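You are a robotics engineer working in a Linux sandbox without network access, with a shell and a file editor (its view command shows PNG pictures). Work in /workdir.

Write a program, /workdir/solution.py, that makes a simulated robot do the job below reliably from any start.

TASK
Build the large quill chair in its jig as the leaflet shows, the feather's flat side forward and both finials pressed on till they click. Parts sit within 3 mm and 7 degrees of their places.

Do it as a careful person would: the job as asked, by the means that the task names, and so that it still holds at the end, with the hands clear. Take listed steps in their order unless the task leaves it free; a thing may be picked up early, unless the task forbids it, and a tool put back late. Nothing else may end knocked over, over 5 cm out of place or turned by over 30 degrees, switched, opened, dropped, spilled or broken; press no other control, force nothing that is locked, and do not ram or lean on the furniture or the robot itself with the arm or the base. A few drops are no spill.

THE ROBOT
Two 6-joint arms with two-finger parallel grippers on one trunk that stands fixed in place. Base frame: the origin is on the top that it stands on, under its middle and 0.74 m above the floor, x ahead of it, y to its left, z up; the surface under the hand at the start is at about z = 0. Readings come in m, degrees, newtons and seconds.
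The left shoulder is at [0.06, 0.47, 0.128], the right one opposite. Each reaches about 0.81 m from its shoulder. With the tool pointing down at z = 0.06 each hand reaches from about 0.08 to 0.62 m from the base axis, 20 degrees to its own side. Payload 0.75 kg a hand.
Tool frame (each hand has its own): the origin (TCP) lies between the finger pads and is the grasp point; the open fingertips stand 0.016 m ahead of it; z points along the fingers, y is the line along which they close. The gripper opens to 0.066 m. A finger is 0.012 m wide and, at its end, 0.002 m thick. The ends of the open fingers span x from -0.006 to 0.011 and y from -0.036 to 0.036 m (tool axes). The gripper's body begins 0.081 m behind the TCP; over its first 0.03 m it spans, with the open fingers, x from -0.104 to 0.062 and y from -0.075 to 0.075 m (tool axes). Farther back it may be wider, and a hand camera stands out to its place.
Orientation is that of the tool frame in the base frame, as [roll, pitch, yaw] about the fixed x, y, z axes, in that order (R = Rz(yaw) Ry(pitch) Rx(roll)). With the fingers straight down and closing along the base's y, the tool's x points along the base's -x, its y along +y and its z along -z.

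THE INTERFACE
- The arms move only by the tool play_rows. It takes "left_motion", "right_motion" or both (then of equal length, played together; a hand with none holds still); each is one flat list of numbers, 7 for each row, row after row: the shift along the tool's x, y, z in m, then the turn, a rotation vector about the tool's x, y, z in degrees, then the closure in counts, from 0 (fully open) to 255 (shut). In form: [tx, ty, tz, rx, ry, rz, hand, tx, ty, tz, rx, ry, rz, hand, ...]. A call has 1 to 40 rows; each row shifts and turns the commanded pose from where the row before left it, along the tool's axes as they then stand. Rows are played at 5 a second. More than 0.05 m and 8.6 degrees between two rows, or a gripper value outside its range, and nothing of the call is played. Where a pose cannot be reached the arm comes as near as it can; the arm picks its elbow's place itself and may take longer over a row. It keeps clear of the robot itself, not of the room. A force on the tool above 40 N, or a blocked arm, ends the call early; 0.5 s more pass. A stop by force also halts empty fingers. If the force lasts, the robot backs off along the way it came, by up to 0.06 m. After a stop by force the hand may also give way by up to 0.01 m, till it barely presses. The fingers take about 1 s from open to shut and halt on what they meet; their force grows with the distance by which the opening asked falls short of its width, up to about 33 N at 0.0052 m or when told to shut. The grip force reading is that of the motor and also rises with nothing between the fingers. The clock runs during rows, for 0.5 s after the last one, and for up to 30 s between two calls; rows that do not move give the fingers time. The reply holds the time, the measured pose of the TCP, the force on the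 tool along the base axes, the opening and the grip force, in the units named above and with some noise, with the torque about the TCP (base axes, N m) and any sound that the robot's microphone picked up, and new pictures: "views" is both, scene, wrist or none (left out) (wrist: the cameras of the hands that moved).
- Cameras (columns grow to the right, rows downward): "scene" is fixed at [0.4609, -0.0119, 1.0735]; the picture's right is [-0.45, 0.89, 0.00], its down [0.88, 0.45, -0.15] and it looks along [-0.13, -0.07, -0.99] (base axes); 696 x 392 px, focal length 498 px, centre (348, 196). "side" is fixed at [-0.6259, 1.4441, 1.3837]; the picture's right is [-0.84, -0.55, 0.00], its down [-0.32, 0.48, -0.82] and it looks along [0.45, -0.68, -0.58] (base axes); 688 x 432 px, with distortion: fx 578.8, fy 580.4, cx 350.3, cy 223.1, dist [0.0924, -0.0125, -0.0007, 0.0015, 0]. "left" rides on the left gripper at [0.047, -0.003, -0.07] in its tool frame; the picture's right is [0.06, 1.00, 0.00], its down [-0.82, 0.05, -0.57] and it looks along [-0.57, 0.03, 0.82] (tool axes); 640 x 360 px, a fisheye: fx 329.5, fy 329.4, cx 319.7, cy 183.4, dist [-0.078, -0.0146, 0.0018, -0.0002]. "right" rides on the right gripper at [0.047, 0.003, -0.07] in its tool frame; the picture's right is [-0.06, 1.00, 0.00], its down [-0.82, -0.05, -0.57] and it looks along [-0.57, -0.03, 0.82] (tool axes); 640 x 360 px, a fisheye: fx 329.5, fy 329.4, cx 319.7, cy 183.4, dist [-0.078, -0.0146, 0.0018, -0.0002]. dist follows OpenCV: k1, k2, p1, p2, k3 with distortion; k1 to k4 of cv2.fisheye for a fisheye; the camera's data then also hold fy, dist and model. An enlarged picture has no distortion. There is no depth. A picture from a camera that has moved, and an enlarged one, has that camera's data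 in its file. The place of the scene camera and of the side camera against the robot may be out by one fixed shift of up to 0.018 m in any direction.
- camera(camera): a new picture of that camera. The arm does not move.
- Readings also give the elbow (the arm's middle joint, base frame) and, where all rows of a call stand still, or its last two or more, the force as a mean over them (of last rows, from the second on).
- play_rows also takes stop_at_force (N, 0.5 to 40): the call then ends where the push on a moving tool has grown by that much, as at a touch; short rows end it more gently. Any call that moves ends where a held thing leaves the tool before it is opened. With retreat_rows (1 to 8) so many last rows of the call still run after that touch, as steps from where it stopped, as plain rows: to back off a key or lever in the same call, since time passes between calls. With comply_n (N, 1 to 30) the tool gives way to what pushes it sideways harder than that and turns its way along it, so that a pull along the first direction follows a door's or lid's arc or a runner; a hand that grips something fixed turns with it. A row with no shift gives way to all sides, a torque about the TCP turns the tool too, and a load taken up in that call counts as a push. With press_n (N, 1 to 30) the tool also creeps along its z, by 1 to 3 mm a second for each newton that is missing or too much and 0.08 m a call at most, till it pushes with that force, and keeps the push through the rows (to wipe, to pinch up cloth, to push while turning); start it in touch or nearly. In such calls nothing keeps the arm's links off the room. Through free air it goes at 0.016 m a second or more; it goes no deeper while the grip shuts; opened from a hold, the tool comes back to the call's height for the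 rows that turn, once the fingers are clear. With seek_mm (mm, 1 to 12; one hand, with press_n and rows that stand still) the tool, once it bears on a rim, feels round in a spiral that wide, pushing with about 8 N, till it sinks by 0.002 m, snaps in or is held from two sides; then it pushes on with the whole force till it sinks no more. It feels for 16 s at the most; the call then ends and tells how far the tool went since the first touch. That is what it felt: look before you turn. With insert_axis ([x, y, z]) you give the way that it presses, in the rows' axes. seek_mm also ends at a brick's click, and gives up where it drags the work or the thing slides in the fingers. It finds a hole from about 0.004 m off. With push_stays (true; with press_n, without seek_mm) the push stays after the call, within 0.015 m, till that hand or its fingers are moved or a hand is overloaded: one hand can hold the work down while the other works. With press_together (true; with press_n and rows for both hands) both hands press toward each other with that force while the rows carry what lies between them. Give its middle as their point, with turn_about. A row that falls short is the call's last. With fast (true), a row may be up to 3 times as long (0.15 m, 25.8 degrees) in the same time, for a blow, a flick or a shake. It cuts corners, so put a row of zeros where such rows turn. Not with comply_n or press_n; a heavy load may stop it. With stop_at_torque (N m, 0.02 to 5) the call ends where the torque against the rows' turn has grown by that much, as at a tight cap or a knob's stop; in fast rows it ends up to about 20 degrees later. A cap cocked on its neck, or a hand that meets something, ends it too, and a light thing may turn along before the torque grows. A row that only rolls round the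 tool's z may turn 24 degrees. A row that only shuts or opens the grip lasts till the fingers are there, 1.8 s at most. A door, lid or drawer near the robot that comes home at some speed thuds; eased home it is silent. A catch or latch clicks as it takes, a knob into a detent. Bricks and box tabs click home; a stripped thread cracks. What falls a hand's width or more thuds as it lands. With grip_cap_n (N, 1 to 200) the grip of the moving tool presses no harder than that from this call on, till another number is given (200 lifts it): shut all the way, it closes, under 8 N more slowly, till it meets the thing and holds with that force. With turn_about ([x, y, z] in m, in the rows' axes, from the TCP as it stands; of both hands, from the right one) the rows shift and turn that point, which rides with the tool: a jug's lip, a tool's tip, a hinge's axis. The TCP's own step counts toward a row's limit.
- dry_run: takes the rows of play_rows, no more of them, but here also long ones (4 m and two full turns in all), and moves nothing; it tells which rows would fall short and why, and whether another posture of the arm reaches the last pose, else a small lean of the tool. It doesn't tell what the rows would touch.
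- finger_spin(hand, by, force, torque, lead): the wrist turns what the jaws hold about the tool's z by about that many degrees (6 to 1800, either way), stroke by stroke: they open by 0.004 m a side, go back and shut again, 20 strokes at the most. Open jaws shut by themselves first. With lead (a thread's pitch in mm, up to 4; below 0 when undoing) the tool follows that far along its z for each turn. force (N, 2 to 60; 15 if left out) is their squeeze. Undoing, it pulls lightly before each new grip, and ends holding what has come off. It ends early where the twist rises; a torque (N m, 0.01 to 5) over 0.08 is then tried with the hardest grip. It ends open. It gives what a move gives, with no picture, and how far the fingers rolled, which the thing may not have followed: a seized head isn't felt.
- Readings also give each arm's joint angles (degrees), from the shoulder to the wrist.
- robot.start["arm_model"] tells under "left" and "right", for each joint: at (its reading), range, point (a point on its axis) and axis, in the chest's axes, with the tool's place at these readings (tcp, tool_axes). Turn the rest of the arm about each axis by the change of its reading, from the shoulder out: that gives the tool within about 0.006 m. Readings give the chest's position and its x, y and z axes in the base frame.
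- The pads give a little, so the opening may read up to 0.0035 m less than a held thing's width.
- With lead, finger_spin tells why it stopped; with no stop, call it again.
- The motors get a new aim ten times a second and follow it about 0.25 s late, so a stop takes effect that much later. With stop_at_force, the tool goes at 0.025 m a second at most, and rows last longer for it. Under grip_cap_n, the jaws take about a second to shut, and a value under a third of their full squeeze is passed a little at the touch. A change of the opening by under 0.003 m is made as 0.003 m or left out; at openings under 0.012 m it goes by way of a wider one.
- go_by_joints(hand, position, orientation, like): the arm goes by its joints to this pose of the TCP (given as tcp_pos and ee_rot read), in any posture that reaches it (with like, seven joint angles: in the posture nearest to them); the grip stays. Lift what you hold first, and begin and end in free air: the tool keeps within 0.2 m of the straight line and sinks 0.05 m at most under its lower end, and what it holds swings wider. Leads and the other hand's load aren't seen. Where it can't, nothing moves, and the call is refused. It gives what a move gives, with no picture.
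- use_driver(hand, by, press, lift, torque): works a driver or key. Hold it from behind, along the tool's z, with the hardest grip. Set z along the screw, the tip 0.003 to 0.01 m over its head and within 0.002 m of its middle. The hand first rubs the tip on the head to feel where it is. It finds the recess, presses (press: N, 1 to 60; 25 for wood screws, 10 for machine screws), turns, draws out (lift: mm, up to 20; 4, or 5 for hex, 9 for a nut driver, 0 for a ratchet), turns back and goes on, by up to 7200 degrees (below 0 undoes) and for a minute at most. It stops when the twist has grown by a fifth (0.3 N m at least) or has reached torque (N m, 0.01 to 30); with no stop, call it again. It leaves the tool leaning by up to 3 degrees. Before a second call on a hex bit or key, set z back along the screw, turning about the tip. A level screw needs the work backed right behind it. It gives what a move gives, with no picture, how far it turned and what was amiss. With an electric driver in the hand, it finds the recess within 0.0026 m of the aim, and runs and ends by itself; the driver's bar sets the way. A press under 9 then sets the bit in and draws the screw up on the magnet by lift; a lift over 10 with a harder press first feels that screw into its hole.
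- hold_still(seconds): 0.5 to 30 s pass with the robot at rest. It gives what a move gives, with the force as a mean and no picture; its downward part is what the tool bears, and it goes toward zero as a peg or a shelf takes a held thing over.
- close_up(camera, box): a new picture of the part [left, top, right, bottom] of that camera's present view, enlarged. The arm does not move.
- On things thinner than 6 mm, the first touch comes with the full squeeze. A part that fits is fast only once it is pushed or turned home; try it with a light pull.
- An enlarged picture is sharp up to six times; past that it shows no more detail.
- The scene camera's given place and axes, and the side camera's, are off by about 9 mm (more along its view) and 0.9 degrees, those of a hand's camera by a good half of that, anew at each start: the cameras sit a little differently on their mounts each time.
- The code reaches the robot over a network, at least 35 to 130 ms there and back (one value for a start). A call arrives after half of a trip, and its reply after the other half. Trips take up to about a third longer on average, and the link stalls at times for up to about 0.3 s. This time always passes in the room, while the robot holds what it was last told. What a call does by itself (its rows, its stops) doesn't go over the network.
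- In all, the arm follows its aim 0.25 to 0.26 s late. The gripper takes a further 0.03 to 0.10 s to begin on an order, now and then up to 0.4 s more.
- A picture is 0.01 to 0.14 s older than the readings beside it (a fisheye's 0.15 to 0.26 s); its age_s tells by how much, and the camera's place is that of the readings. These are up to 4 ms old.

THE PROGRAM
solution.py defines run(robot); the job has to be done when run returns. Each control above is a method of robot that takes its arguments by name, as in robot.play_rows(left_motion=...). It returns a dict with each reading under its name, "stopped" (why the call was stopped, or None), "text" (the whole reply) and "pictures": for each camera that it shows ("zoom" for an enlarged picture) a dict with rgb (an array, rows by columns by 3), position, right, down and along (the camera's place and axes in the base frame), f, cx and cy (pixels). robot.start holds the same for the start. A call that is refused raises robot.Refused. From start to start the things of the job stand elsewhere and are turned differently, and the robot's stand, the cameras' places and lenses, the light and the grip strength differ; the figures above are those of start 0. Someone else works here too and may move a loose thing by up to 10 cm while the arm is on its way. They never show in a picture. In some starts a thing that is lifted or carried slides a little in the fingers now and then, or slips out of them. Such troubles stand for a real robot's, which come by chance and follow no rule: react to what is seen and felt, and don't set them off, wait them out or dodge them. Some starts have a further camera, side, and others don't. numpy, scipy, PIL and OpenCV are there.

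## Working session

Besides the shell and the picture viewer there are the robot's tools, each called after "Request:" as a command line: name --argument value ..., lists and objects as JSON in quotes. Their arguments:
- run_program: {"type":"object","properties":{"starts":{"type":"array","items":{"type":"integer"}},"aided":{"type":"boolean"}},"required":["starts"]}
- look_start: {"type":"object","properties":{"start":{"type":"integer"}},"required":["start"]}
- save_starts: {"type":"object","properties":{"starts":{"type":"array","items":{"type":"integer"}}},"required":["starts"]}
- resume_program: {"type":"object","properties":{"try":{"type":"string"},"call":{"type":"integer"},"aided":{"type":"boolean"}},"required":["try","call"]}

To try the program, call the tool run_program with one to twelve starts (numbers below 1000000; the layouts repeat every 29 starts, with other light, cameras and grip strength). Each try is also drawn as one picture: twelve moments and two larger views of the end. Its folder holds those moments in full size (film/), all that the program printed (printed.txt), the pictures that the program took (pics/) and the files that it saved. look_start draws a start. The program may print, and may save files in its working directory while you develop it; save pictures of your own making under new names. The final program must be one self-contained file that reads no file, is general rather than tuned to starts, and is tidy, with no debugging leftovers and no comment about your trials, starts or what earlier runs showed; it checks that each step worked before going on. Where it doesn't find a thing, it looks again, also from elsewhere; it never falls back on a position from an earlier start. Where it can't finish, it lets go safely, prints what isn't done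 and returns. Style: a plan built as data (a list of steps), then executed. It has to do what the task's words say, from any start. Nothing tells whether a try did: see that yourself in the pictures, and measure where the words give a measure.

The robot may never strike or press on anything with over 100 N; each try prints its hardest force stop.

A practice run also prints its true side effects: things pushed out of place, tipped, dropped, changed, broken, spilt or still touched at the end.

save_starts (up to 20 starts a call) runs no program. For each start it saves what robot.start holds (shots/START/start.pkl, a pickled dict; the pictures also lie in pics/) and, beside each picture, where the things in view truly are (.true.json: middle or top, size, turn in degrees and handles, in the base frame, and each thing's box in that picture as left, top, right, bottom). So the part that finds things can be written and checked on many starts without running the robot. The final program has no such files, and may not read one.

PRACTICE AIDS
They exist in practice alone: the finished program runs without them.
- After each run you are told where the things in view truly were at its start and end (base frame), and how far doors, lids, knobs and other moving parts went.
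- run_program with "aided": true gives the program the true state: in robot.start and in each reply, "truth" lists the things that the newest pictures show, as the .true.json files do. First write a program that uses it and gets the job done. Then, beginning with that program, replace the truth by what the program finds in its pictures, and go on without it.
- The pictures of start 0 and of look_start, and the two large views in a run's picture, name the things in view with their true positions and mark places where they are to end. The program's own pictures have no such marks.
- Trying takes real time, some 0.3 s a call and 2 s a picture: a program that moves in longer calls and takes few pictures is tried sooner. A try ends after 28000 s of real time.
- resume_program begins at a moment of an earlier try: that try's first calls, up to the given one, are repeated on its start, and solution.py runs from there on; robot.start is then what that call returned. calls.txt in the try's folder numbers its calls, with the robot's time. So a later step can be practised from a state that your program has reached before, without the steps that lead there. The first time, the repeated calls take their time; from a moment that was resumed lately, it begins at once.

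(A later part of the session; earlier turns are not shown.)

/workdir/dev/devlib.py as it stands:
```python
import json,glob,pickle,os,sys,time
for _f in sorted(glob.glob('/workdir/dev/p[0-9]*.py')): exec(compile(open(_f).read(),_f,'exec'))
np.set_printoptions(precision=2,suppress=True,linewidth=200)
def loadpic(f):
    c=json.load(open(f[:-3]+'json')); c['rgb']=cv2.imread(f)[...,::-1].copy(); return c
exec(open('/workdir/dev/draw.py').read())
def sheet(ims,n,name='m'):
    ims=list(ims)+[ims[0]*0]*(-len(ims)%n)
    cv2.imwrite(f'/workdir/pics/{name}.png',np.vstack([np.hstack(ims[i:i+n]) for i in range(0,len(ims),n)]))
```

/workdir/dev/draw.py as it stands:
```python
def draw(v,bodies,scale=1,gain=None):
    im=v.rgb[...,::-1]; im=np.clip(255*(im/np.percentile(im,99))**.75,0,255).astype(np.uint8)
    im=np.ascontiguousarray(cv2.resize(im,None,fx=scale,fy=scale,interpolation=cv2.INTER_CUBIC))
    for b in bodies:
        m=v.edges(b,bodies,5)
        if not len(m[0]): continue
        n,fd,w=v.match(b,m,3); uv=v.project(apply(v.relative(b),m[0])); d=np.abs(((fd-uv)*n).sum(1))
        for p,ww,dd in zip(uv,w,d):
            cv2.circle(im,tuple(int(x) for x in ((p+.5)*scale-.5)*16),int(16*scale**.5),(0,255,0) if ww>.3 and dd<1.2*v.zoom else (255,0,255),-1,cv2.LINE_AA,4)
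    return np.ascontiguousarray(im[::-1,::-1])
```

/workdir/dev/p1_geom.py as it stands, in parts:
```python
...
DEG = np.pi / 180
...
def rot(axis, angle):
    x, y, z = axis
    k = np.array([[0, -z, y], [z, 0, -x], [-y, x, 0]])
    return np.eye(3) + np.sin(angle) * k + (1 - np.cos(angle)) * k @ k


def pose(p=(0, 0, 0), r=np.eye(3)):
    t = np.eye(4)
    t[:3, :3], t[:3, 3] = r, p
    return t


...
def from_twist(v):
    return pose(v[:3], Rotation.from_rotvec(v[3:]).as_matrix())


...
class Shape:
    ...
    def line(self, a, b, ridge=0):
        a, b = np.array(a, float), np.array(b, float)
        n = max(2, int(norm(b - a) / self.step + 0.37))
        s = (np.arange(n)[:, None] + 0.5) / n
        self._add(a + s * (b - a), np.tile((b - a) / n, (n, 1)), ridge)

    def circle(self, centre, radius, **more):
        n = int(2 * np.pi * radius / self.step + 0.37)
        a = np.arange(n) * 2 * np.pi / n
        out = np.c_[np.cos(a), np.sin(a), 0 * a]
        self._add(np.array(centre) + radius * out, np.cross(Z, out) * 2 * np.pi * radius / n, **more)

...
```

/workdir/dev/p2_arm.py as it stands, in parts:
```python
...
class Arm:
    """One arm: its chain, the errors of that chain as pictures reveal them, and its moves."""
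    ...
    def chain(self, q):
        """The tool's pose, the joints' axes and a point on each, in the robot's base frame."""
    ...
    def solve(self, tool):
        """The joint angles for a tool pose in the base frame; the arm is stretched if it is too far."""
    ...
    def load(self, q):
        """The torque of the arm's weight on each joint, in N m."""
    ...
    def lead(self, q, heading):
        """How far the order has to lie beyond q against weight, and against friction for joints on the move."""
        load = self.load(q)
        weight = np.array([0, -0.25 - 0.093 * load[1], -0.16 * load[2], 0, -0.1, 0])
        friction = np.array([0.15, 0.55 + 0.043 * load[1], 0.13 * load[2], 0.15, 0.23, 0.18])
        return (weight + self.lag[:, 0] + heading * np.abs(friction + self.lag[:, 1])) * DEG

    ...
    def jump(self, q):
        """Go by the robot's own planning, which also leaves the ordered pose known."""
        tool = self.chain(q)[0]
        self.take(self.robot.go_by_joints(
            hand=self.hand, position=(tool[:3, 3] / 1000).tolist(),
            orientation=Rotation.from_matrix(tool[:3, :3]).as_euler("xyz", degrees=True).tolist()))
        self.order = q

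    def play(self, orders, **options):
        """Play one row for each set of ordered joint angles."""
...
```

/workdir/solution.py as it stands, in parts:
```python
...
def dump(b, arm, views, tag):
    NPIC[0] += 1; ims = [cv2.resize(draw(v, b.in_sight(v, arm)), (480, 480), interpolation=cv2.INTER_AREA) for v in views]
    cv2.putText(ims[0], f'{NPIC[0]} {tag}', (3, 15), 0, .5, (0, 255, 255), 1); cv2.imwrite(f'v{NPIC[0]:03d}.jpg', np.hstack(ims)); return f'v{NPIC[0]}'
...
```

```bash
cd /workdir/dev; cat exp2.py exp3.py; for f in an2 an3 an4 an5 an6; do echo "#### $f"; cut -c1-260 $f.py; done; sed -n 70,76p ../runs/021*/calls.txt | cut -c1-600; ls ../runs/018* ../runs/019* ../runs/020*
```

```text
import pickle
def down(p,az=0,tilt=0,spin=0):
    return pose(p,rot(Z,az*DEG)@rot(Y,-tilt*DEG)@np.diag([-1,1,-1.])@rot(Z,spin*DEG))
def run(robot):
    y0=[t for t in robot.start['truth'] if t['name']=='weighted chair jig'][0]['centre'][1]*1000
    A={h:Arm(robot,h) for h in('left','right')}
    for a in A.values():
        a.stand=pose((-360,-y0,0)); a.jump(a.solve(down((250,450*a.side,250),-10*a.side,0)))
    log=[]
    def shot(a,tag,pt=None,size=360):
        p=a.picture(None if pt is None else apply(inv(a.camera()),pt),size); log.append((a.hand,tag,size,a.width))
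    def view(a,tag,pt,az,tilt,d,zooms=(),off=0):
        T=down((0,0,0),az,tilt); C=T@a.eye
        T[:3,3]=np.array(pt)-(C@pose(r=rot(X,off*DEG)))[:3,2]*d-C[:3,3]
        q=a.reach(T)
        if q is None: print('no',tag,az,tilt); return
        up=lambda T:a.reach(pose((0,0,max(0,210-T[2,3])))@T)
        a.follow([x for x in (up(a.tool()),up(T),q) if x is not None],rest=4); a.follow([q],rest=3)
        shot(a,tag)
        for z,s in zooms: shot(a,tag,z,s)
    tr={}
    for t in robot.play_rows(left_motion=[0]*7,views='both')['truth']: tr.setdefault(t['name'],[]).append(np.array(t['centre'])*1000-[360,y0,0])
    print(tr)
    a=A['right']
    for az,tilt in((50,0),(0,-20),(90,10),(20,25),(-30,0)): view(a,'jig',(-35,0,36),az,tilt,170,[((-62,-32,36),120),((-8,32,36),120)])
    for az,tilt in((30,0),(0,-20),(90,10)): view(a,'rail',(0,-170,27),az,tilt,150,[((20,-170,27),200)])
    for az,tilt in((0,30),(25,35),(-25,25),(0,10)): view(a,'posts',(105,-209,70),az,tilt,220,[((105,-209,55),150),((105,-156,35),100),((105,-156,130),100),((105,-268,35),100)])
    for n in('arched crest rail','drop-in seat pad','brass finial'):
        if n not in tr: continue
        c=tr[n][0]
        for az,tilt in((0,0),(60,15),(-50,10)): view(a,n,c,az,tilt,170,[(c,80 if n=='brass finial' else 180)])
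    a.follow([a.reach(pose((0,0,100))@a.tool()),a.reach(down((20,-120,230),20,40))],rest=4)
    for w in(66,50,33,20,10,0,66):
        a.grip(w); a.follow([a.q],rest=4); shot(a,'finger'); shot(a,'finger',apply(a.tool(),(0,a.width/2,5)),150);  shot(a,'finger',apply(a.tool(),(0,-a.width/2,5)),150)
    for az,tilt in((20,50),(50,55),(0,55)):
        q=a.reach(down((-80,-120,260),az,tilt))
        if q is not None: a.follow([q],rest=4); shot(a,'back')
    a.follow([a.solve(down((250,450*a.side,250),-10*a.side,0))])
    a=A['left']
    for az,tilt in((-50,0),(0,-20),(-90,10),(-20,25)): view(a,'str',(-10,165,27),az,tilt,160,[((-37,197,27),120),((17,133,27),120)])
    for az,tilt in((0,30),(-35,35),(25,25),(0,10)): view(a,'legs',(95,228,55),az,tilt,200,[((95,204,55),170),((95,252,40),100),((95,252,90),100)])
    c=tr['maple seat frame'][0]
    for az,tilt in((0,0),(60,0),(-60,10),(0,-25)): view(a,'seat',c,az,tilt,170,[(c+[25,25,0],150),(c-[25,25,0],150)])
    pickle.dump(log,open('log.pkl','wb'))
import pickle,time
def run(robot):
    np.set_printoptions(precision=2,suppress=True,linewidth=200)
    b=Bench(robot); t0=time.process_time(); reg=b.register
    def register(arm,views,**k):
        g=views[0].pose; ok=reg(arm,views,**k); d=to_twist(inv(g)@views[0].pose); u=b.in_sight(views[0],arm)
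        print(arm.hand,ok,int(sum(x.matched for x in u)),sum(x.seen for x in u),d[:3],d[3:]/DEG,file=open('log.txt','a')); return ok
    b.register=register
    try: b.survey()
    finally:
        pickle.dump(dict(album=[(a.hand,dict(rgb=v.rgb.astype('uint8'),f=v.f,cx=v.centre[0]+.5,cy=v.centre[1]+.5,position=[0,0,0],right=X,down=Y,along=Z),v.pose,a.eye) for a,v in b.album],start={k:v for k,v in robot.start.items()}),open('album.pkl','wb'))
    for a in b.arms: print(a.hand,len(a.sights),(a.stand@from_twist(a.errors[:6]))[:3,3].round(),'eye-kin',to_twist(inv(a.mount@from_twist(a.errors[18:]))@a.eye)*[1,1,1,57,57,57])
    print('cpu',round(time.process_time()-t0))
#### an2
from an1 import *
np.set_printoptions(precision=3,suppress=True,linewidth=200)
def grav(h,q):
    T,ax,pts=frames(h,q)
    ms=[(0.8,pts[1]+0.7*(pts[2]-pts[1]),2),(0.75,pts[2]+0.55*(pts[3]-pts[2]),3),(0.85,pts[3]+0.09*T[:3,2]-0.005*T[:3,0],6)]
    tau=np.zeros(6)
    for m,p,n in ms: tau[:n]+=np.einsum('ij,ij->i',ax[:n],np.cross(p-pts[:n],[0,0,-9.81*m]))
    return tau
if __name__=='__main__':
 for run in ('008_start0','008_start29','008_start3'):
  L=pickle.load(open(f'../runs/{run}/log.pkl','rb'))
  for h in ('right','left'):
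    pq=None; R=[]
    for e in L:
        if e['call']!='play_rows': continue
        q=qfine(h,e); c=ik(h,e['cmd'][h])
        if pq is not None and np.abs(c-pc).max()>1e-6: R.append((e['tag'],(c-q)/D,(q-pq)/D,grav(h,q)))
        pq=q;pc=c
    E=np.array([r[1] for r in R]);DQ=np.array([r[2] for r in R]);G=np.array([r[3] for r in R]); jit=np.array([r[0]=='jit' for r in R])
    print(run,h)
    for j in range(6):
        if j in(1,2):
            out=''
            for s in(1,-1):
                k=(DQ[:,j]*s>0.15)&(np.abs(DQ[:,j])<5)
                A=np.c_[np.ones(k.sum()),G[k,j]]; x=np.linalg.lstsq(A,E[k,j],rcond=None)[0]; out+=f' dir{s} {x} mean {E[k,j].mean():.2f} tau {G[k,j].mean():.2f}+-{G[k,j].std():.2f} rms {np.std(A@x-E[k,j]):.3f}'
            print(' ',j,out)
        else:
            k=jit&(np.abs(DQ[:,j])>0.1)
            A=np.c_[np.ones(k.sum()),np.sign(DQ[k,j]),DQ[k,j]]; x=np.linalg.lstsq(A,E[k,j],rcond=None)[0]; print(' ',j,x,f'rms {np.std(A@x-E[k,j]):.3f}')
#### an3
from an1 import *
import glob
np.set_printoptions(precision=2,suppress=True,linewidth=200,sign=' ')
L=pickle.load(open(sorted(glob.glob('../runs/*/log.pkl'))[-1],'rb'))
h='left'
for e in L[2:]:
    q=qfine(h,e); c=ik(h,e['cmd'][h])
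    print(f"{e['tag']:4s}",(c-q)/D,(np.array(e[h+'_tcp_pos'])-e['cmd'][h][:3,3])*1000,rotvec(e['cmd'][h][:3,:3].T@Tread(h,e)[:3,:3])/D)
#### an4
from an2 import *
import glob
np.set_printoptions(precision=2,suppress=True,linewidth=200,sign=' ')
L=pickle.load(open(sorted(glob.glob('../runs/*/log.pkl'))[-1],'rb'))
h='left'; q0=None
for e in L[31:]:
    q=qfine(h,e); c=ik(h,e['cmd'][h])
    if q0 is None: q0=q
    F,ax,pts=frames(h,q); J=np.vstack([np.cross(ax,F[:3,3]-pts).T,ax.T])
    tau=-J.T@np.r_[e.get(h+'_mean force',e[h+'_wrist_force']),e[h+'_moment']]
    print(f"{e['tag']:9s}",(c-q0)/D,(q-q0)/D,tau)
print(grav(h,q))
#### an5
from devlib import *
D=pickle.load(open(sys.argv[1],'rb')); O=np.array([d[1] for d in D])/DEG; Q=np.array([d[3] for d in D])[:,[0,1,3,4,5,6]]*[-1,1,1,-1,1,-1]; n=len(D)//2
im=np.full((1000,1500,3),255,'u1')
for r,(h,j) in enumerate([(0,0),(0,1),(0,2),(0,4),(1,3),(1,4)]):
    o,q=O[h*n:(h+1)*n,j],Q[h*n:(h+1)*n,j]; c=o.mean(); s=[100,30,35,50,50,40][r]
    for v,col in((o,(255,0,0)),(q,(0,0,255))):
        P=lambda i:(int(10+i*11),int(r*165+90-(v[i]-c)*s))
        for i in range(1,n): cv2.line(im,P(i-1),P(i),col,1); cv2.circle(im,P(i),2,col,-1)
cv2.imwrite('../pics/m.png',im)
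#### an6
from devlib import *
np.set_printoptions(precision=2)
D=pickle.load(open('../runs/018_start0/steps.pkl','rb')); O=np.array([d[1] for d in D])/DEG; Q=np.array([d[2] for d in D])/DEG; J=np.array([d[3] for d in D])[:,[0,1,3,4,5,6]]*[-1,1,1,-1,1,-1]; n=len(D)//2
class R: start=pickle.load(open('../shots/0/start.pkl','rb'))
a=Arm(R,'left'); Q=(Q+J)/2
im=np.full((600,1500,3),255,'u1')
for h in (0,1):
    i=np.arange(h*n+5,(h+1)*n,3); E=(Q-O)[i]; dO=O[i]-O[i-3]
    for name,y in (('r-s',(E[:,3]-E[:,5])/2),('w',E[:,4])):
        A=np.c_[dO,np.ones(len(i))]; c=np.linalg.lstsq(A,y,rcond=None)[0]; print(h,name,c,'res %.2f of %.2f'%(np.std(y-A@c),np.std(y)))
        res=[]
        for sp in (0,.5,1,2):
          for sr in (0,.1,.2,.25,.3,.4,.5,1):
            if sp==sr==0: continue
            P=[]
            for k in i:
                T=a.chain(O[k]*DEG)[0]; e=Rotation.from_matrix(T[:3,:3]).as_euler('xyz',degrees=True)
                T2=pose(np.round(T[:3,3]/sp)*sp if sp else T[:3,3],Rotation.from_euler('xyz',np.round(e/sr)*sr if sr else e,degrees=True).as_matrix()); d=a.solve(T2)/DEG-O[k]
                P.append((d[3]-d[5])/2 if name=='r-s' else d[4])
            res.append((round(np.corrcoef(P,y)[0,1],2),sp,sr))
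        print(sorted(res)[-2:])
    print(np.c_[dO[:,[0,3,5]],E[:,[0,3,5]]][:18] if h else '')
70 157.5 s play_rows
71 158.5 s play_rows
72 159.5 s play_rows
73 160.6 s play_rows
74 161.6 s play_rows
75 162.6 s play_rows
76 163.7 s play_rows
../runs/018_start0:
calls.txt
film
film.png
pics
printed.txt
solution.py
steps.pkl

../runs/019_start0:
calls.txt
film
film.png
pics
printed.txt
solution.py
steps.pkl

../runs/020_start0:
calls.txt
film
film.png
pics
printed.txt
solution.py
steps.pkl
```

```bash
cd /workdir/dev; cat > exp5.py <<'E'
import pickle
def run(robot):
    arm=Arm(robot,'left'); out=[]
    q0=np.array([-64,47,46,3,61,-7.])*DEG
    arm.jump(q0); T=arm.chain(q0)[0]; r=rot(Z,q0[0])
    def go(tag,p,a,n=5):
        o=arm.solve(pose(T[:3,3]+r@p,r@from_twist(np.r_[0,0,0,np.array(a)*DEG])[:3,:3]@r.T@T[:3,:3]))
        arm.play([o]*n); out.append((tag,o,arm.q,{k:v for k,v in arm.reply.items() if k!='pictures'}))
    for k in range(8): go('hold',np.zeros(3),[0,0,0])
    tri=np.r_[1:11,9:-11:-1,-9:1]
    for k in tri: go('rad',np.array([.2*k,0,0]),[0,0,0])
    for k in tri: go('z',np.array([0,0,.6*k]),[0,0,0])
    for k in tri: go('tan',np.array([0,.2*k,0]),[0,0,0])
    for k in tri: go('pitch',np.zeros(3),[0,.07*k,0])
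    for k in tri: go('yaw',np.zeros(3),[0,0,.07*k])
    pickle.dump(out,open('steps.pkl','wb')); print(arm.reply['text'])
E
cat p1_geom.py p2_arm.py exp5.py > ../solution.py
```

```text
(no output)
```

Request:
run_program --starts '[0]'

```text
start 0: the program ran to its end; ended at 340 s after 209 calls; force stops 0; side effects: none; picture: runs/022_start0/film.png
truly, at the start (base frame, m): swan quill leg middle [0.455, 0.22, 0.054], turned -90.0 degrees; swan quill leg middle [0.455, 0.172, 0.054], turned -90.0 degrees; swan quill leg middle [0.455, 0.124, 0.054], turned -90.0 degrees; swan quill leg middle [0.455, 0.076, 0.054], turned -90.0 degrees; quill stretcher frame middle [0.35, 0.085, 0.023], turned -90.0 degrees; maple seat frame middle [0.339, 0.265, 0.022], turned -117.0 degrees; long quill post middle [0.465, -0.236, 0.08], turned -90.0 degrees; long quill post middle [0.465, -0.348, 0.08], turned -90.0 degrees; maple back rail middle [0.38, -0.25, 0.023], turned -90.0 degrees; feather splat middle [0.465, -0.289, 0.055], turned -90.0 degrees; arched crest rail middle [0.33, -0.25, 0.028], turned -90.0 degrees; drop-in seat pad middle [0.46, -0.448, 0.019], turned 165.0 degrees; brass finial middle [0.341, -0.378, 0.017], turned -106.0 degrees; brass finial middle [0.332, -0.466, 0.017], turned 129.0 degrees; weighted chair jig middle [0.325, -0.08, 0.023], turned -90.0 degrees; chair job board middle [0.36, -0.08, 0.014], turned -90.0 degrees
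truly, at the end (base frame, m): swan quill leg middle [0.455, 0.22, 0.054], turned -90.0 degrees; swan quill leg middle [0.455, 0.172, 0.054], turned -90.0 degrees; swan quill leg middle [0.455, 0.124, 0.054], turned -90.0 degrees; swan quill leg middle [0.455, 0.076, 0.054], turned -90.0 degrees; quill stretcher frame middle [0.35, 0.085, 0.023], turned -90.0 degrees; maple seat frame middle [0.339, 0.265, 0.022], turned -117.0 degrees; long quill post middle [0.465, -0.236, 0.08], turned -90.0 degrees; long quill post middle [0.465, -0.348, 0.08], turned -90.0 degrees; maple back rail middle [0.38, -0.25, 0.023], turned -90.0 degrees; feather splat middle [0.465, -0.289, 0.055], turned -90.0 degrees; arched crest rail middle [0.33, -0.25, 0.028], turned -90.0 degrees; drop-in seat pad middle [0.46, -0.448, 0.019], turned 165.0 degrees; brass finial middle [0.341, -0.378, 0.017], turned -106.0 degrees; brass finial middle [0.332, -0.466, 0.017], turned 129.0 degrees; weighted chair jig middle [0.325, -0.08, 0.023], turned -90.0 degrees; chair job board middle [0.36, -0.08, 0.014], turned -90.0 degrees
t: 339.7
left_tcp_pos: [0.3501, -0.1051, 0.0794]
left_ee_rot: [-180.0, 24.5, 122.0]
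left_wrist_force: [-3.8, 7.5, -1.2]
left_mean force: [-3.36, 7.45, -1.52]
left_moment: [-0.26, -0.04, -0.04]
left_width: 0.0659
left_grip_force: 0.0
left_joint angles: [64.0, 48.0, 0.0, 46.4, -2.9, 61.3, 6.8]
left_elbow: [0.1751, 0.2339, 0.284]
right_tcp_pos: [0.3388, -0.2443, 0.2293]
right_ee_rot: [-179.5, -0.6, -179.7]
right_wrist_force: [-0.2, -1.0, -1.0]
right_mean force: [0.08, 0.19, -0.09]
right_moment: [0.03, -0.03, 0.0]
right_width: 0.0659
right_grip_force: 0.1
right_joint angles: [39.0, 0.3, 0.0, 89.4, 0.0, 91.1, 38.7]
right_elbow: [0.1079, -0.431, 0.428]
left joints allow a turn about the tool's z of: [180.0, -160.0]
chest position: [-0.0001, 0.0002, 0.128]
chest axes: [[1.0, 0.0, 0.0], [0.0, 1.0, 0.0], [0.0, 0.0, 1.0]]
```

```bash
cd /workdir/dev; cat > an8.py <<'E'
from devlib import *
D=pickle.load(open(sys.argv[1],'rb'))
class R: start=pickle.load(open('../shots/0/start.pkl','rb'))
a=Arm(R,'left')
O=np.array([d[1] for d in D])/DEG; Q=np.array([d[2] for d in D])/DEG; J=np.array([d[3]['left_joint angles'] for d in D])[:,[0,1,3,4,5,6]]*[-1,1,1,-1,1,-1]; Q=(Q+J)/2
TAU=[]
for d in D:
    T,ax,pv=a.chain(d[2]); Jm=np.vstack([np.cross(ax,T[:3,3]-pv).T/1000,ax.T]); TAU.append(-Jm.T@np.r_[d[3].get('left_mean force',d[3]['left_wrist_force']),d[3]['left_moment']])
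TAU=np.array(TAU); n=len(D)
im=np.full((1000,1500,3),255,'u1')
for r,j in enumerate((0,1,2,4)):
    A=np.c_[O[:,j]-Q[:,j],np.ones(n)]; c=np.linalg.lstsq(np.c_[TAU[:,j],np.ones(n)],A[:,0],rcond=None)[0]; k=np.linalg.lstsq(A,TAU[:,j],rcond=None)[0]; print(j,'kp',k,1/c[0]); kk=np.sqrt(k[0]/c[0])
    C=Q[:,j]+(TAU[:,j]-TAU[:,j].mean())/kk+A[:,0].mean()
    s=110/np.abs(O[:,j]-O[:,j].mean()).max(); s=min(s,250)
    for v,col in((O[:,j],(255,0,0)),(Q[:,j]-Q[:,j].mean()+O[:,j].mean(),(0,0,255)),(C,(0,160,0))):
        P=lambda i:(int(10+i*1480/n),int(r*250+125-(v[i]-O[:,j].mean())*s))
        for i in range(1,n): cv2.line(im,P(i-1),P(i),col,1); cv2.circle(im,P(i),2,col,-1)
    cv2.putText(im,f'j{j} {s:.0f}px/deg',(3,r*250+15),0,.5,(0,0,0),1)
cv2.imwrite('../pics/m.png',im)
E
python an8.py ../runs/022*/steps.pkl
```

```text
0 kp [ 1.16 -0.02] 5.2675036584330615
1 kp [-0.66 -0.65] -28.05713994909771
2 kp [2.05 1.38] 17.195884521991275
4 kp [-0.79 -0.04] -45.00973583004108
```

View /workdir/pics/m.png

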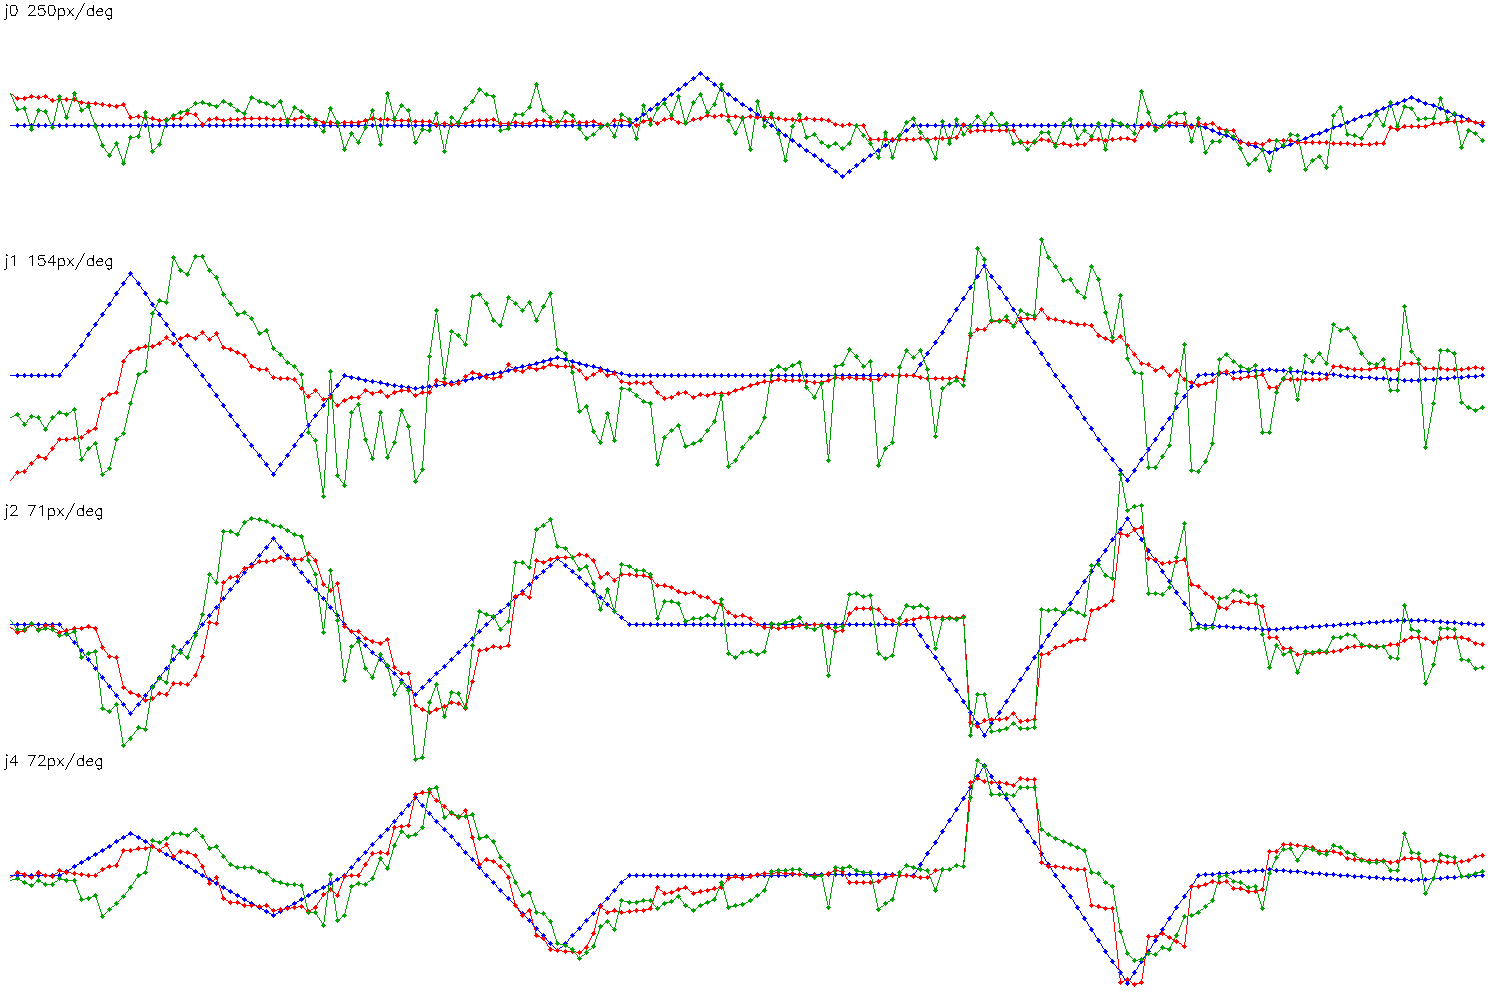

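```bash
cd /workdir/dev; cat > exp6.py <<'E'
import pickle
def run(robot):
    arm=Arm(robot,'left'); out=[]; rng=np.random.default_rng(1)
    for q0 in (np.array([-64,47,46,3,61,-7.])*DEG, np.array([-40,10,100,25,42,-10.])*DEG):
        arm.jump(q0)
        for k in range(70):
            o=arm.order+rng.normal(size=6)*DEG*[.12,.4,.35,.2,.25,.2] if k%4 else q0+rng.uniform(-1,1,6)*DEG*[.5,1.5,1.2,.6,.7,.6]
            s=np.sign(o[1]-arm.q[1]-arm.lead(o,0)[1]); w=o-np.eye(6)[1]*s*.55*DEG
            arm.play([w,o,w,o,o]); out.append(('w',o,arm.q,{k:v for k,v in arm.reply.items() if k!='pictures'}))
            if k%2: arm.play([o]*6); out.append(('h',o,arm.q,{k:v for k,v in arm.reply.items() if k!='pictures'}))
    pickle.dump(out,open('steps.pkl','wb'))
E
cat p1_geom.py p2_arm.py exp6.py > ../solution.py
```

```text
(no output)
```

Request:
run_program --starts '[0]'

```text
start 0: the program ran to its end; ended at 360 s after 212 calls; force stops 0; side effects: none; picture: runs/023_start0/film.png
truly, at the start (base frame, m): swan quill leg middle [0.455, 0.22, 0.054], turned -90.0 degrees; swan quill leg middle [0.455, 0.172, 0.054], turned -90.0 degrees; swan quill leg middle [0.455, 0.124, 0.054], turned -90.0 degrees; swan quill leg middle [0.455, 0.076, 0.054], turned -90.0 degrees; quill stretcher frame middle [0.35, 0.085, 0.023], turned -90.0 degrees; maple seat frame middle [0.339, 0.265, 0.022], turned -117.0 degrees; long quill post middle [0.465, -0.236, 0.08], turned -90.0 degrees; long quill post middle [0.465, -0.348, 0.08], turned -90.0 degrees; maple back rail middle [0.38, -0.25, 0.023], turned -90.0 degrees; feather splat middle [0.465, -0.289, 0.055], turned -90.0 degrees; arched crest rail middle [0.33, -0.25, 0.028], turned -90.0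 degrees; drop-in seat pad middle [0.46, -0.448, 0.019], turned 165.0 degrees; brass finial middle [0.341, -0.378, 0.017], turned -106.0 degrees; brass finial middle [0.332, -0.466, 0.017], turned 129.0 degrees; weighted chair jig middle [0.325, -0.08, 0.023], turned -90.0 degrees; chair job board middle [0.36, -0.08, 0.014], turned -90.0 degrees
truly, at the end (base frame, m): swan quill leg middle [0.455, 0.22, 0.054], turned -90.0 degrees; swan quill leg middle [0.455, 0.172, 0.054], turned -91.0 degrees; swan quill leg middle [0.455, 0.124, 0.054], turned -90.0 degrees; swan quill leg middle [0.455, 0.076, 0.054], turned -90.0 degrees; quill stretcher frame middle [0.35, 0.085, 0.023], turned -90.0 degrees; maple seat frame middle [0.339, 0.265, 0.022], turned -117.0 degrees; long quill post middle [0.465, -0.236, 0.08], turned -90.0 degrees; long quill post middle [0.465, -0.348, 0.08], turned -90.0 degrees; maple back rail middle [0.38, -0.25, 0.023], turned -90.0 degrees; feather splat middle [0.465, -0.289, 0.055], turned -90.0 degrees; arched crest rail middle [0.33, -0.25, 0.028], turned -90.0 degrees; drop-in seat pad middle [0.46, -0.448, 0.019], turned 165.0 degrees; brass finial middle [0.341, -0.378, 0.017], turned -106.0 degrees; brass finial middle [0.332, -0.466, 0.017], turned 129.0 degrees; chair leaflet middle [0.638, -0.002, 0.133], turned -91.0 degrees; weighted chair jig middle [0.325, -0.08, 0.023], turned -90.0 degrees
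```

```bash
cd /workdir/dev; cat > an9.py <<'E'
from devlib import *
from scipy.optimize import least_squares
D=pickle.load(open(sys.argv[1],'rb'))
class R: start=pickle.load(open('../shots/0/start.pkl','rb'))
a=Arm(R,'left')
O=np.array([d[1] for d in D])/DEG; Q=np.array([d[2] for d in D])/DEG; J=np.array([d[3]['left_joint angles'] for d in D])[:,[0,1,3,4,5,6]]*[-1,1,1,-1,1,-1]; print('q vs j',(Q-J).std(0)); Q=(Q+J)/2
t=np.array([d[3]['t'] for d in D]); n=len(D)//2
im=np.full((1000,1500,3),255,'u1')
for h in (0,1):
    o,q,dt=O[h*n:(h+1)*n],Q[h*n:(h+1)*n],np.diff(t[h*n:(h+1)*n])
    for j in range(6):
        def pred(p):
            c,w,k=p; x=np.clip(q[:-1,j],o[1:,j]+c-w,o[1:,j]+c+w); return x+(o[1:,j]+c-x)*(1-np.exp(-k*dt))
        r=least_squares(lambda p:pred(p)-q[1:,j],[np.mean(q-o,0)[j],np.std(q-o,0)[j],.05],loss='soft_l1',f_scale=.1); print(h,j,r.x.round(3),'rms %.3f'%r.fun.std())
        for x,y,d in zip(o[1:,j]-q[:-1,j]+r.x[0],np.diff(q[:,j]),D[h*n+1:]):
            s=[150,50,60,120,110,120][j]; cv2.circle(im,(int(125+250*j+x*s*.8),int(250+500*h-y*s*1.6)),2,(255,0,0) if d[0]=='w' else (0,0,255),-1)
cv2.imwrite('../pics/m.png',im)
E
python an9.py ../runs/023*/steps.pkl
```

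```text
q vs j [0.03 0.05 0.08 0.06 0.07 0.07]
0 0 [-0.07  0.18  0.01] rms 0.054
0 1 [1.41 1.21 0.04] rms 0.067
0 2 [ 0.32  0.22 -0.07] rms 0.301
0 3 [0.03 0.16 0.01] rms 0.110
0 4 [0.29 0.21 0.02] rms 0.252
0 5 [-0.04  0.25  0.21] rms 0.125
1 0 [-0.05  0.15  0.08] rms 0.049
1 1 [0.79 0.86 0.03] rms 0.082
1 2 [0.52 0.43 0.12] rms 0.136
1 3 [-0.09  0.08 -0.15] rms 0.181
1 4 [ 0.19  0.01 -1.54] rms 0.175
1 5 [-0.    0.04 -0.42] rms 0.219
```

View /workdir/pics/m.png

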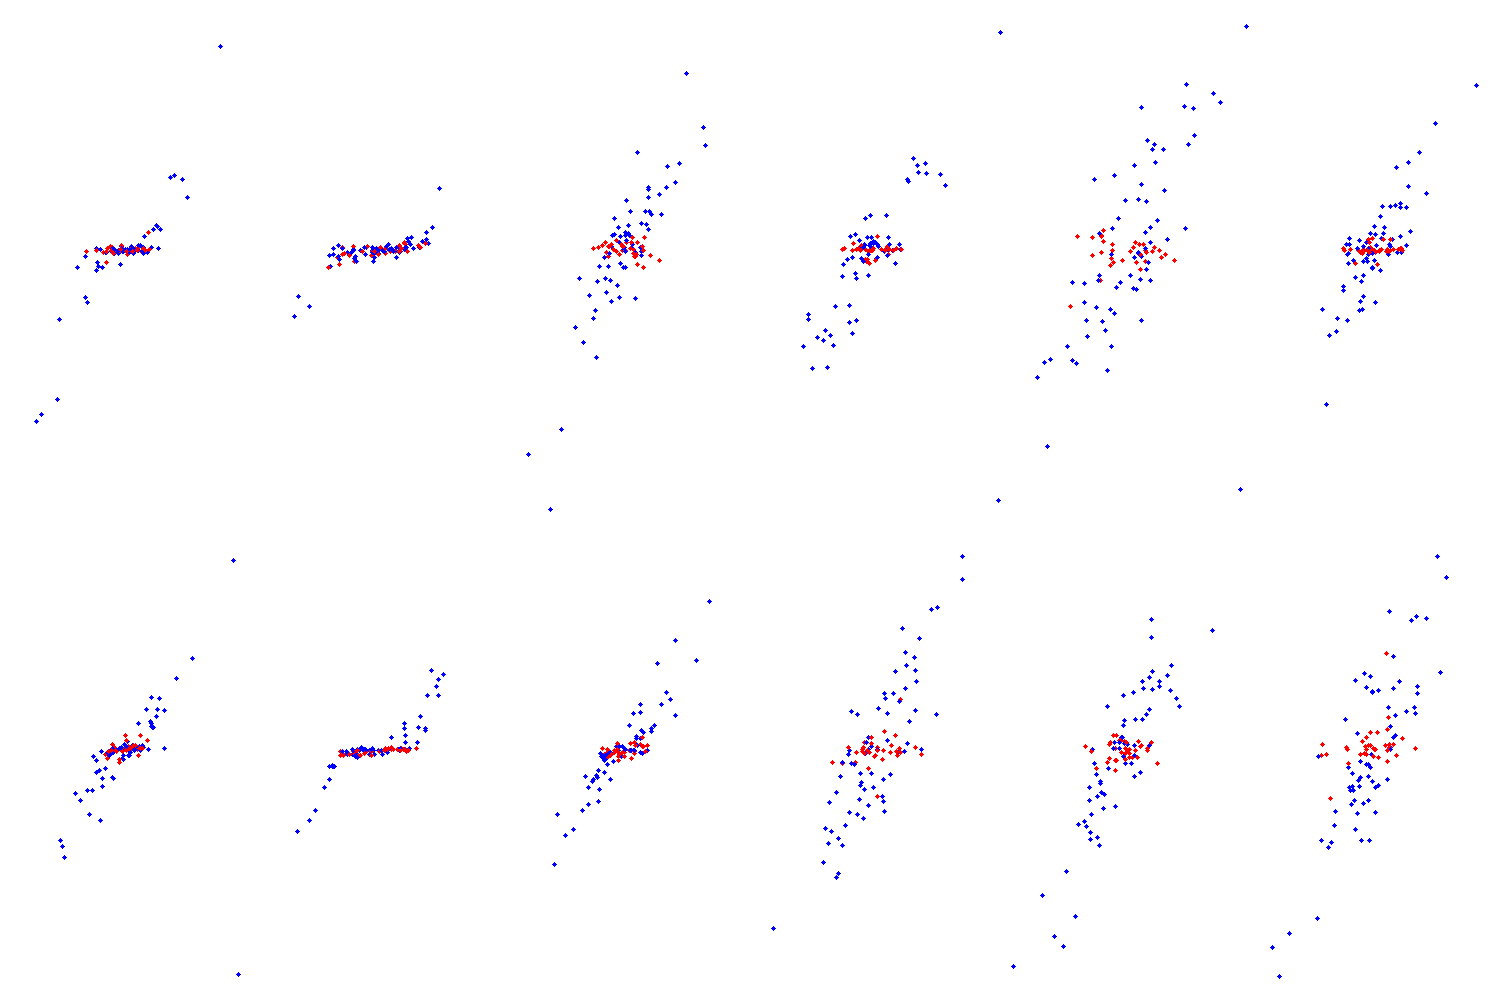

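```bash
cd /workdir/dev; cat > an10.py <<'E'
from devlib import *
np.set_printoptions(precision=2,sign=' ',floatmode='fixed')
D=pickle.load(open(sys.argv[1],'rb'))
class R: start=pickle.load(open('../shots/0/start.pkl','rb'))
a=Arm(R,'left'); q0=D[0][1]
for d in D:
    if d[0] not in sys.argv[2:]: continue
    T,ax,pv=a.chain(d[2]); Jm=np.vstack([np.cross(ax,T[:3,3]-pv).T/1000,ax.T]); tau=-Jm.T@np.r_[d[3].get('left_mean force'),d[3]['left_moment']]
    J=np.array(d[3]['left_joint angles'])[[0,1,3,4,5,6]]*[-1,1,1,-1,1,-1]; To=a.chain(d[1])[0]
    print(d[0][0],To[:3,3]%10,Rotation.from_matrix(To[:3,:3]).as_euler('xyz',degrees=True)%10,((d[2]/DEG+J)/2-q0/DEG).round(2),tau[1:3].round(1))
E
python an10.py ../runs/022*/steps.pkl tan pitch
```

```text
t [ 1.99  2.63  4.10] [ 0.09  6.16  2.17] [-0.01  0.91  1.38  0.02 -0.51  0.10] [-0.40  0.40]
t [ 2.17  2.72  4.10] [ 0.09  6.16  2.17] [ 0.00  0.91  1.38 -0.05 -0.51  0.15] [-0.50  0.40]
t [ 2.35  2.80  4.10] [ 0.09  6.16  2.17] [ 0.01  0.92  1.34 -0.05 -0.49  0.16] [-0.60  0.30]
t [ 2.53  2.89  4.10] [ 0.09  6.16  2.17] [-0.01  0.85  1.23  0.03 -0.19  0.06] [-2.00 -2.80]
t [ 2.71  2.98  4.10] [ 0.09  6.16  2.17] [ 0.01  0.81  1.24 -0.03 -0.28  0.11] [-1.10 -1.40]
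t [ 2.89  3.07  4.10] [ 0.09  6.16  2.17] [ 0.02  0.82  1.22 -0.03 -0.25  0.11] [-0.90 -1.20]
t [ 3.07  3.15  4.10] [ 0.09  6.16  2.17] [ 0.00  0.84  1.16 -0.03 -0.22  0.10] [-0.90 -1.10]
t [ 3.25  3.24  4.10] [ 0.09  6.16  2.17] [-0.01  0.85  1.12  0.01 -0.19  0.17] [-1.50 -2.30]
t [ 3.43  3.33  4.10] [ 0.09  6.16  2.17] [ 0.01  0.82  1.13 -0.05 -0.27  0.21] [-1.30 -2.10]
t [ 3.61  3.42  4.10] [ 0.09  6.16  2.17] [ 0.02  0.84  1.09 -0.05 -0.25  0.22] [-1.30 -1.90]
t [ 3.43  3.33  4.10] [ 0.09  6.16  2.17] [ 0.03  0.83  1.07 -0.06 -0.23  0.23] [-1.00 -1.60]
t [ 3.25  3.24  4.10] [ 0.09  6.16  2.17] [ 0.02  0.84  1.00 -0.03 -0.21  0.17] [-0.80 -1.30]
t [ 3.07  3.15  4.10] [ 0.09  6.16  2.17] [ 0.03  0.85  0.98 -0.03 -0.20  0.18] [-0.10  0.30]
t [ 2.89  3.07  4.10] [ 0.09  6.16  2.17] [ 0.02  0.84  0.86 -0.03 -0.07  0.18] [-2.00 -3.50]
t [ 2.71  2.98  4.10] [ 0.09  6.16  2.17] [ 0.02  0.86  0.80 -0.03 -0.04  0.18] [-2.00 -3.50]
t [ 2.53  2.89  4.10] [ 0.09  6.16  2.17] [ 0.02  0.87  0.82 -0.03 -0.06  0.17] [-1.60 -3.10]
t [ 2.35  2.80  4.10] [ 0.09  6.16  2.17] [ 0.02  0.90  0.78 -0.03 -0.04  0.17] [-1.50 -2.80]
t [ 2.17  2.72  4.10] [ 0.09  6.16  2.17] [ 0.02  0.91  0.69 -0.03 -0.01  0.17] [-1.40 -2.50]
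t [ 1.99  2.63  4.10] [ 0.09  6.16  2.17] [ 0.02  0.92  0.65 -0.03  0.01  0.17] [-1.00 -2.00]
t [ 1.81  2.54  4.10] [ 0.09  6.16  2.17] [ 0.02  0.92  0.65 -0.03  0.01  0.17] [ 0.30  0.30]
t [ 1.63  2.45  4.10] [ 0.09  6.16  2.17] [ 0.02  0.94  0.63 -0.03  0.01  0.17] [ 0.30  0.40]
t [ 1.45  2.37  4.10] [ 0.09  6.16  2.17] [ 0.01  0.93  0.65 -0.02 -0.00  0.16] [ 0.30  0.40]
t [ 1.27  2.28  4.10] [ 0.09  6.16  2.17] [ 0.01  0.93  0.65 -0.02 -0.00  0.16] [ 0.40  0.60]
t [ 1.09  2.19  4.10] [ 0.09  6.16  2.17] [ 0.01  0.93  0.67 -0.02 -0.02  0.16] [ 0.50  0.60]
t [ 0.91  2.10  4.10] [ 0.09  6.16  2.17] [ 0.01  0.92  0.68 -0.05 -0.02  0.22] [-0.20 -0.20]
t [ 0.74  2.01  4.10] [ 0.09  6.16  2.17] [ 0.01  0.92  0.69 -0.04 -0.03  0.22] [-0.40 -0.40]
t [ 0.56  1.93  4.10] [ 0.09  6.16  2.17] [ 0.01  0.92  0.69 -0.04 -0.03  0.22] [-0.00 -0.10]
t [ 0.38  1.84  4.10] [ 0.09  6.16  2.17] [ 0.01  0.93  0.65 -0.04  0.00  0.22] [-2.20 -4.00]
t [ 0.20  1.75  4.10] [ 0.09  6.16  2.17] [-0.01  0.95  0.59 -0.01  0.04  0.09] [ 0.30  0.30]
t [ 0.02  1.66  4.10] [ 0.09  6.16  2.17] [-0.01  0.94  0.60 -0.01  0.04  0.09] [ 0.40  0.40]
t [ 0.20  1.75  4.10] [ 0.09  6.16  2.17] [-0.01  0.95  0.85 -0.02 -0.12  0.09] [ 0.80  1.60]
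t [ 0.38  1.84  4.10] [ 0.09  6.16  2.17] [-0.01  0.94  0.91 -0.01 -0.12  0.08] [ 0.60  1.30]
t [ 0.56  1.93  4.10] [ 0.09  6.16  2.17] [-0.01  0.94  0.91 -0.01 -0.12  0.08] [ 0.30  1.00]
t [ 0.74  2.01  4.10] [ 0.09  6.16  2.17] [-0.07  0.93  0.92 -0.01 -0.12  0.08] [ 0.50  1.00]
t [ 0.91  2.10  4.10] [ 0.09  6.16  2.17] [-0.07  0.93  0.90 -0.01 -0.10  0.08] [-2.40 -3.70]
t [ 1.09  2.19  4.10] [ 0.09  6.16  2.17] [-0.07  0.97  0.77 -0.01 -0.05  0.08] [-2.10 -3.30]
t [ 1.27  2.28  4.10] [ 0.09  6.16  2.17] [-0.07  0.96  0.75 -0.02 -0.03  0.08] [-1.90 -3.00]
t [ 1.45  2.37  4.10] [ 0.09  6.16  2.17] [-0.07  0.96  0.70 -0.02 -0.03  0.08] [ 0.20  0.40]
t [ 1.63  2.45  4.10] [ 0.09  6.16  2.17] [-0.07  0.96  0.75 -0.02 -0.03  0.08] [ 0.70  1.20]
t [ 1.81  2.54  4.10] [ 0.09  6.16  2.17] [-0.07  0.96  0.76 -0.02 -0.04  0.08] [ 0.50  1.00]
p [ 1.81  2.54  4.10] [ 0.09  6.09  2.17] [-0.06  0.95  0.78 -0.02 -0.05  0.09] [ 0.70  1.00]
p [ 1.81  2.54  4.10] [ 0.08  6.02  2.17] [-0.07  0.94  0.80 -0.01 -0.06  0.08] [ 0.30  0.70]
p [ 1.81  2.54  4.10] [ 0.07  5.95  2.16] [-0.07  0.94  0.79 -0.02  0.05  0.09] [-1.60 -2.70]
p [ 1.81  2.54  4.10] [ 0.06  5.88  2.16] [-0.07  0.94  0.79 -0.02  0.06  0.09] [-0.30 -0.20]
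p [ 1.81  2.54  4.10] [ 0.05  5.81  2.15] [-0.07  0.94  0.79 -0.02  0.06  0.09] [-0.10 -0.10]
p [ 1.81  2.54  4.10] [ 0.04  5.74  2.15] [-0.06  0.95  0.77 -0.02  0.11  0.09] [-0.10 -0.10]
p [ 1.81  2.54  4.10] [ 0.04  5.67  2.15] [-0.01  0.93  0.80 -0.03  0.10  0.10] [-0.20 -0.10]
p [ 1.81  2.54  4.10] [ 0.03  5.60  2.14] [-0.04  1.22 -0.69  0.03  1.26  0.07] [ 0.10 -1.10]
p [ 1.81  2.54  4.10] [ 0.02  5.53  2.14] [-0.03  1.26 -0.74  0.02  1.32  0.08] [ 2.30  2.60]
p [ 1.81  2.54  4.10] [ 0.01  5.46  2.14] [-0.03  1.26 -0.66  0.02  1.28  0.08] [ 1.90  2.10]
p [ 1.81  2.54  4.10] [ 0.02  5.53  2.14] [-0.03  1.32 -0.64  0.02  1.27  0.07] [ 0.00 -1.00]
p [ 1.81  2.54  4.10] [ 0.03  5.60  2.14] [-0.03  1.32 -0.64  0.02  1.26  0.07] [-0.00 -1.00]
p [ 1.81  2.54  4.10] [ 0.04  5.67  2.15] [-0.03  1.32 -0.63  0.02  1.25  0.07] [ 0.10 -0.80]
p [ 1.81  2.54  4.10] [ 0.04  5.74  2.15] [-0.03  1.28 -0.56  0.02  1.22  0.07] [-0.00 -0.80]
p [ 1.81  2.54  4.10] [ 0.05  5.81  2.15] [-0.08  1.33 -0.66  0.01  1.31  0.08] [ 0.20 -0.70]
p [ 1.81  2.54  4.10] [ 0.06  5.88  2.16] [-0.08  1.33 -0.65  0.01  1.31  0.08] [ 0.10 -0.70]
p [ 1.81  2.54  4.10] [ 0.07  5.95  2.16] [-0.08  1.33 -0.65  0.01  1.30  0.08] [ 0.10 -0.70]
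p [ 1.81  2.54  4.10] [ 0.08  6.02  2.17] [-0.07  1.39  0.28 -0.04  0.16  0.14] [ 1.90  3.70]
p [ 1.81  2.54  4.10] [ 0.09  6.09  2.17] [-0.07  1.33  0.29 -0.04  0.10  0.14] [ 1.70  3.50]
p [ 1.81  2.54  4.10] [ 0.09  6.16  2.17] [-0.09  1.33  0.36  0.02  0.09  0.09] [ 1.50  3.10]
p [ 1.81  2.54  4.10] [ 0.10  6.23  2.18] [-0.09  1.31  0.39  0.02  0.08  0.09] [ 1.10  2.70]
p [ 1.81  2.54  4.10] [ 0.11  6.30  2.18] [-0.09  1.31  0.45  0.02  0.08  0.09] [ 1.20  2.60]
p [ 1.81  2.54  4.10] [ 0.12  6.36  2.18] [-0.09  1.29  0.48  0.02  0.06  0.09] [ 0.90  2.20]
p [ 1.81  2.54  4.10] [ 0.13  6.43  2.19] [-0.09  1.29  0.48  0.02  0.06  0.09] [ 0.70  1.90]
p [ 1.81  2.54  4.10] [ 0.14  6.50  2.19] [-0.07  1.28  0.89 -0.03 -0.45  0.12] [ 1.70  3.70]
p [ 1.81  2.54  4.10] [ 0.14  6.57  2.20] [-0.07  1.22  0.92 -0.03 -0.46  0.12] [ 1.60  3.60]
p [ 1.81  2.54  4.10] [ 0.15  6.64  2.20] [-0.07  1.20  0.96 -0.03 -0.48  0.12] [ 0.70  2.50]
p [ 1.81  2.54  4.10] [ 0.16  6.71  2.20] [-0.07  1.18  1.03 -0.03 -0.48  0.12] [ 0.10  1.80]
p [ 1.81  2.54  4.10] [ 0.17  6.78  2.21] [-0.07  1.22  1.97 -0.02 -1.50  0.10] [ 1.10  4.90]
p [ 1.81  2.54  4.10] [ 0.18  6.85  2.21] [-0.07  1.16  1.94 -0.02 -1.47  0.10] [-0.40  2.00]
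p [ 1.81  2.54  4.10] [ 0.17  6.78  2.21] [-0.07  1.10  2.02 -0.01 -1.54  0.09] [-0.50  1.80]
p [ 1.81  2.54  4.10] [ 0.16  6.71  2.20] [-0.02  1.04  2.05 -0.01 -1.51  0.09] [-0.30  1.80]
p [ 1.81  2.54  4.10] [ 0.15  6.64  2.20] [-0.00  1.04  1.62 -0.04 -0.87  0.13] [-2.90 -3.00]
p [ 1.81  2.54  4.10] [ 0.14  6.57  2.20] [-0.02  0.99  1.61 -0.02 -0.87  0.11] [-2.70 -2.90]
p [ 1.81  2.54  4.10] [ 0.14  6.50  2.19] [-0.02  1.01  1.54 -0.03 -0.82  0.12] [-2.50 -2.60]
p [ 1.81  2.54  4.10] [ 0.13  6.43  2.19] [-0.00  0.96  1.56 -0.03 -0.89  0.13] [-2.00 -2.10]
p [ 1.81  2.54  4.10] [ 0.12  6.36  2.18] [-0.01  1.00  1.57 -0.02 -0.94  0.12] [-0.70  0.30]
p [ 1.81  2.54  4.10] [ 0.11  6.30  2.18] [-0.00  0.93  1.60 -0.02 -1.00  0.12] [ 1.00  3.00]
p [ 1.81  2.54  4.10] [ 0.10  6.23  2.18] [-0.02  0.92  1.25  0.01 -0.18  0.10] [-2.50 -3.70]
p [ 1.81  2.54  4.10] [ 0.09  6.16  2.17] [-0.00  0.89  1.22 -0.05 -0.18  0.15] [-2.40 -3.40]
```

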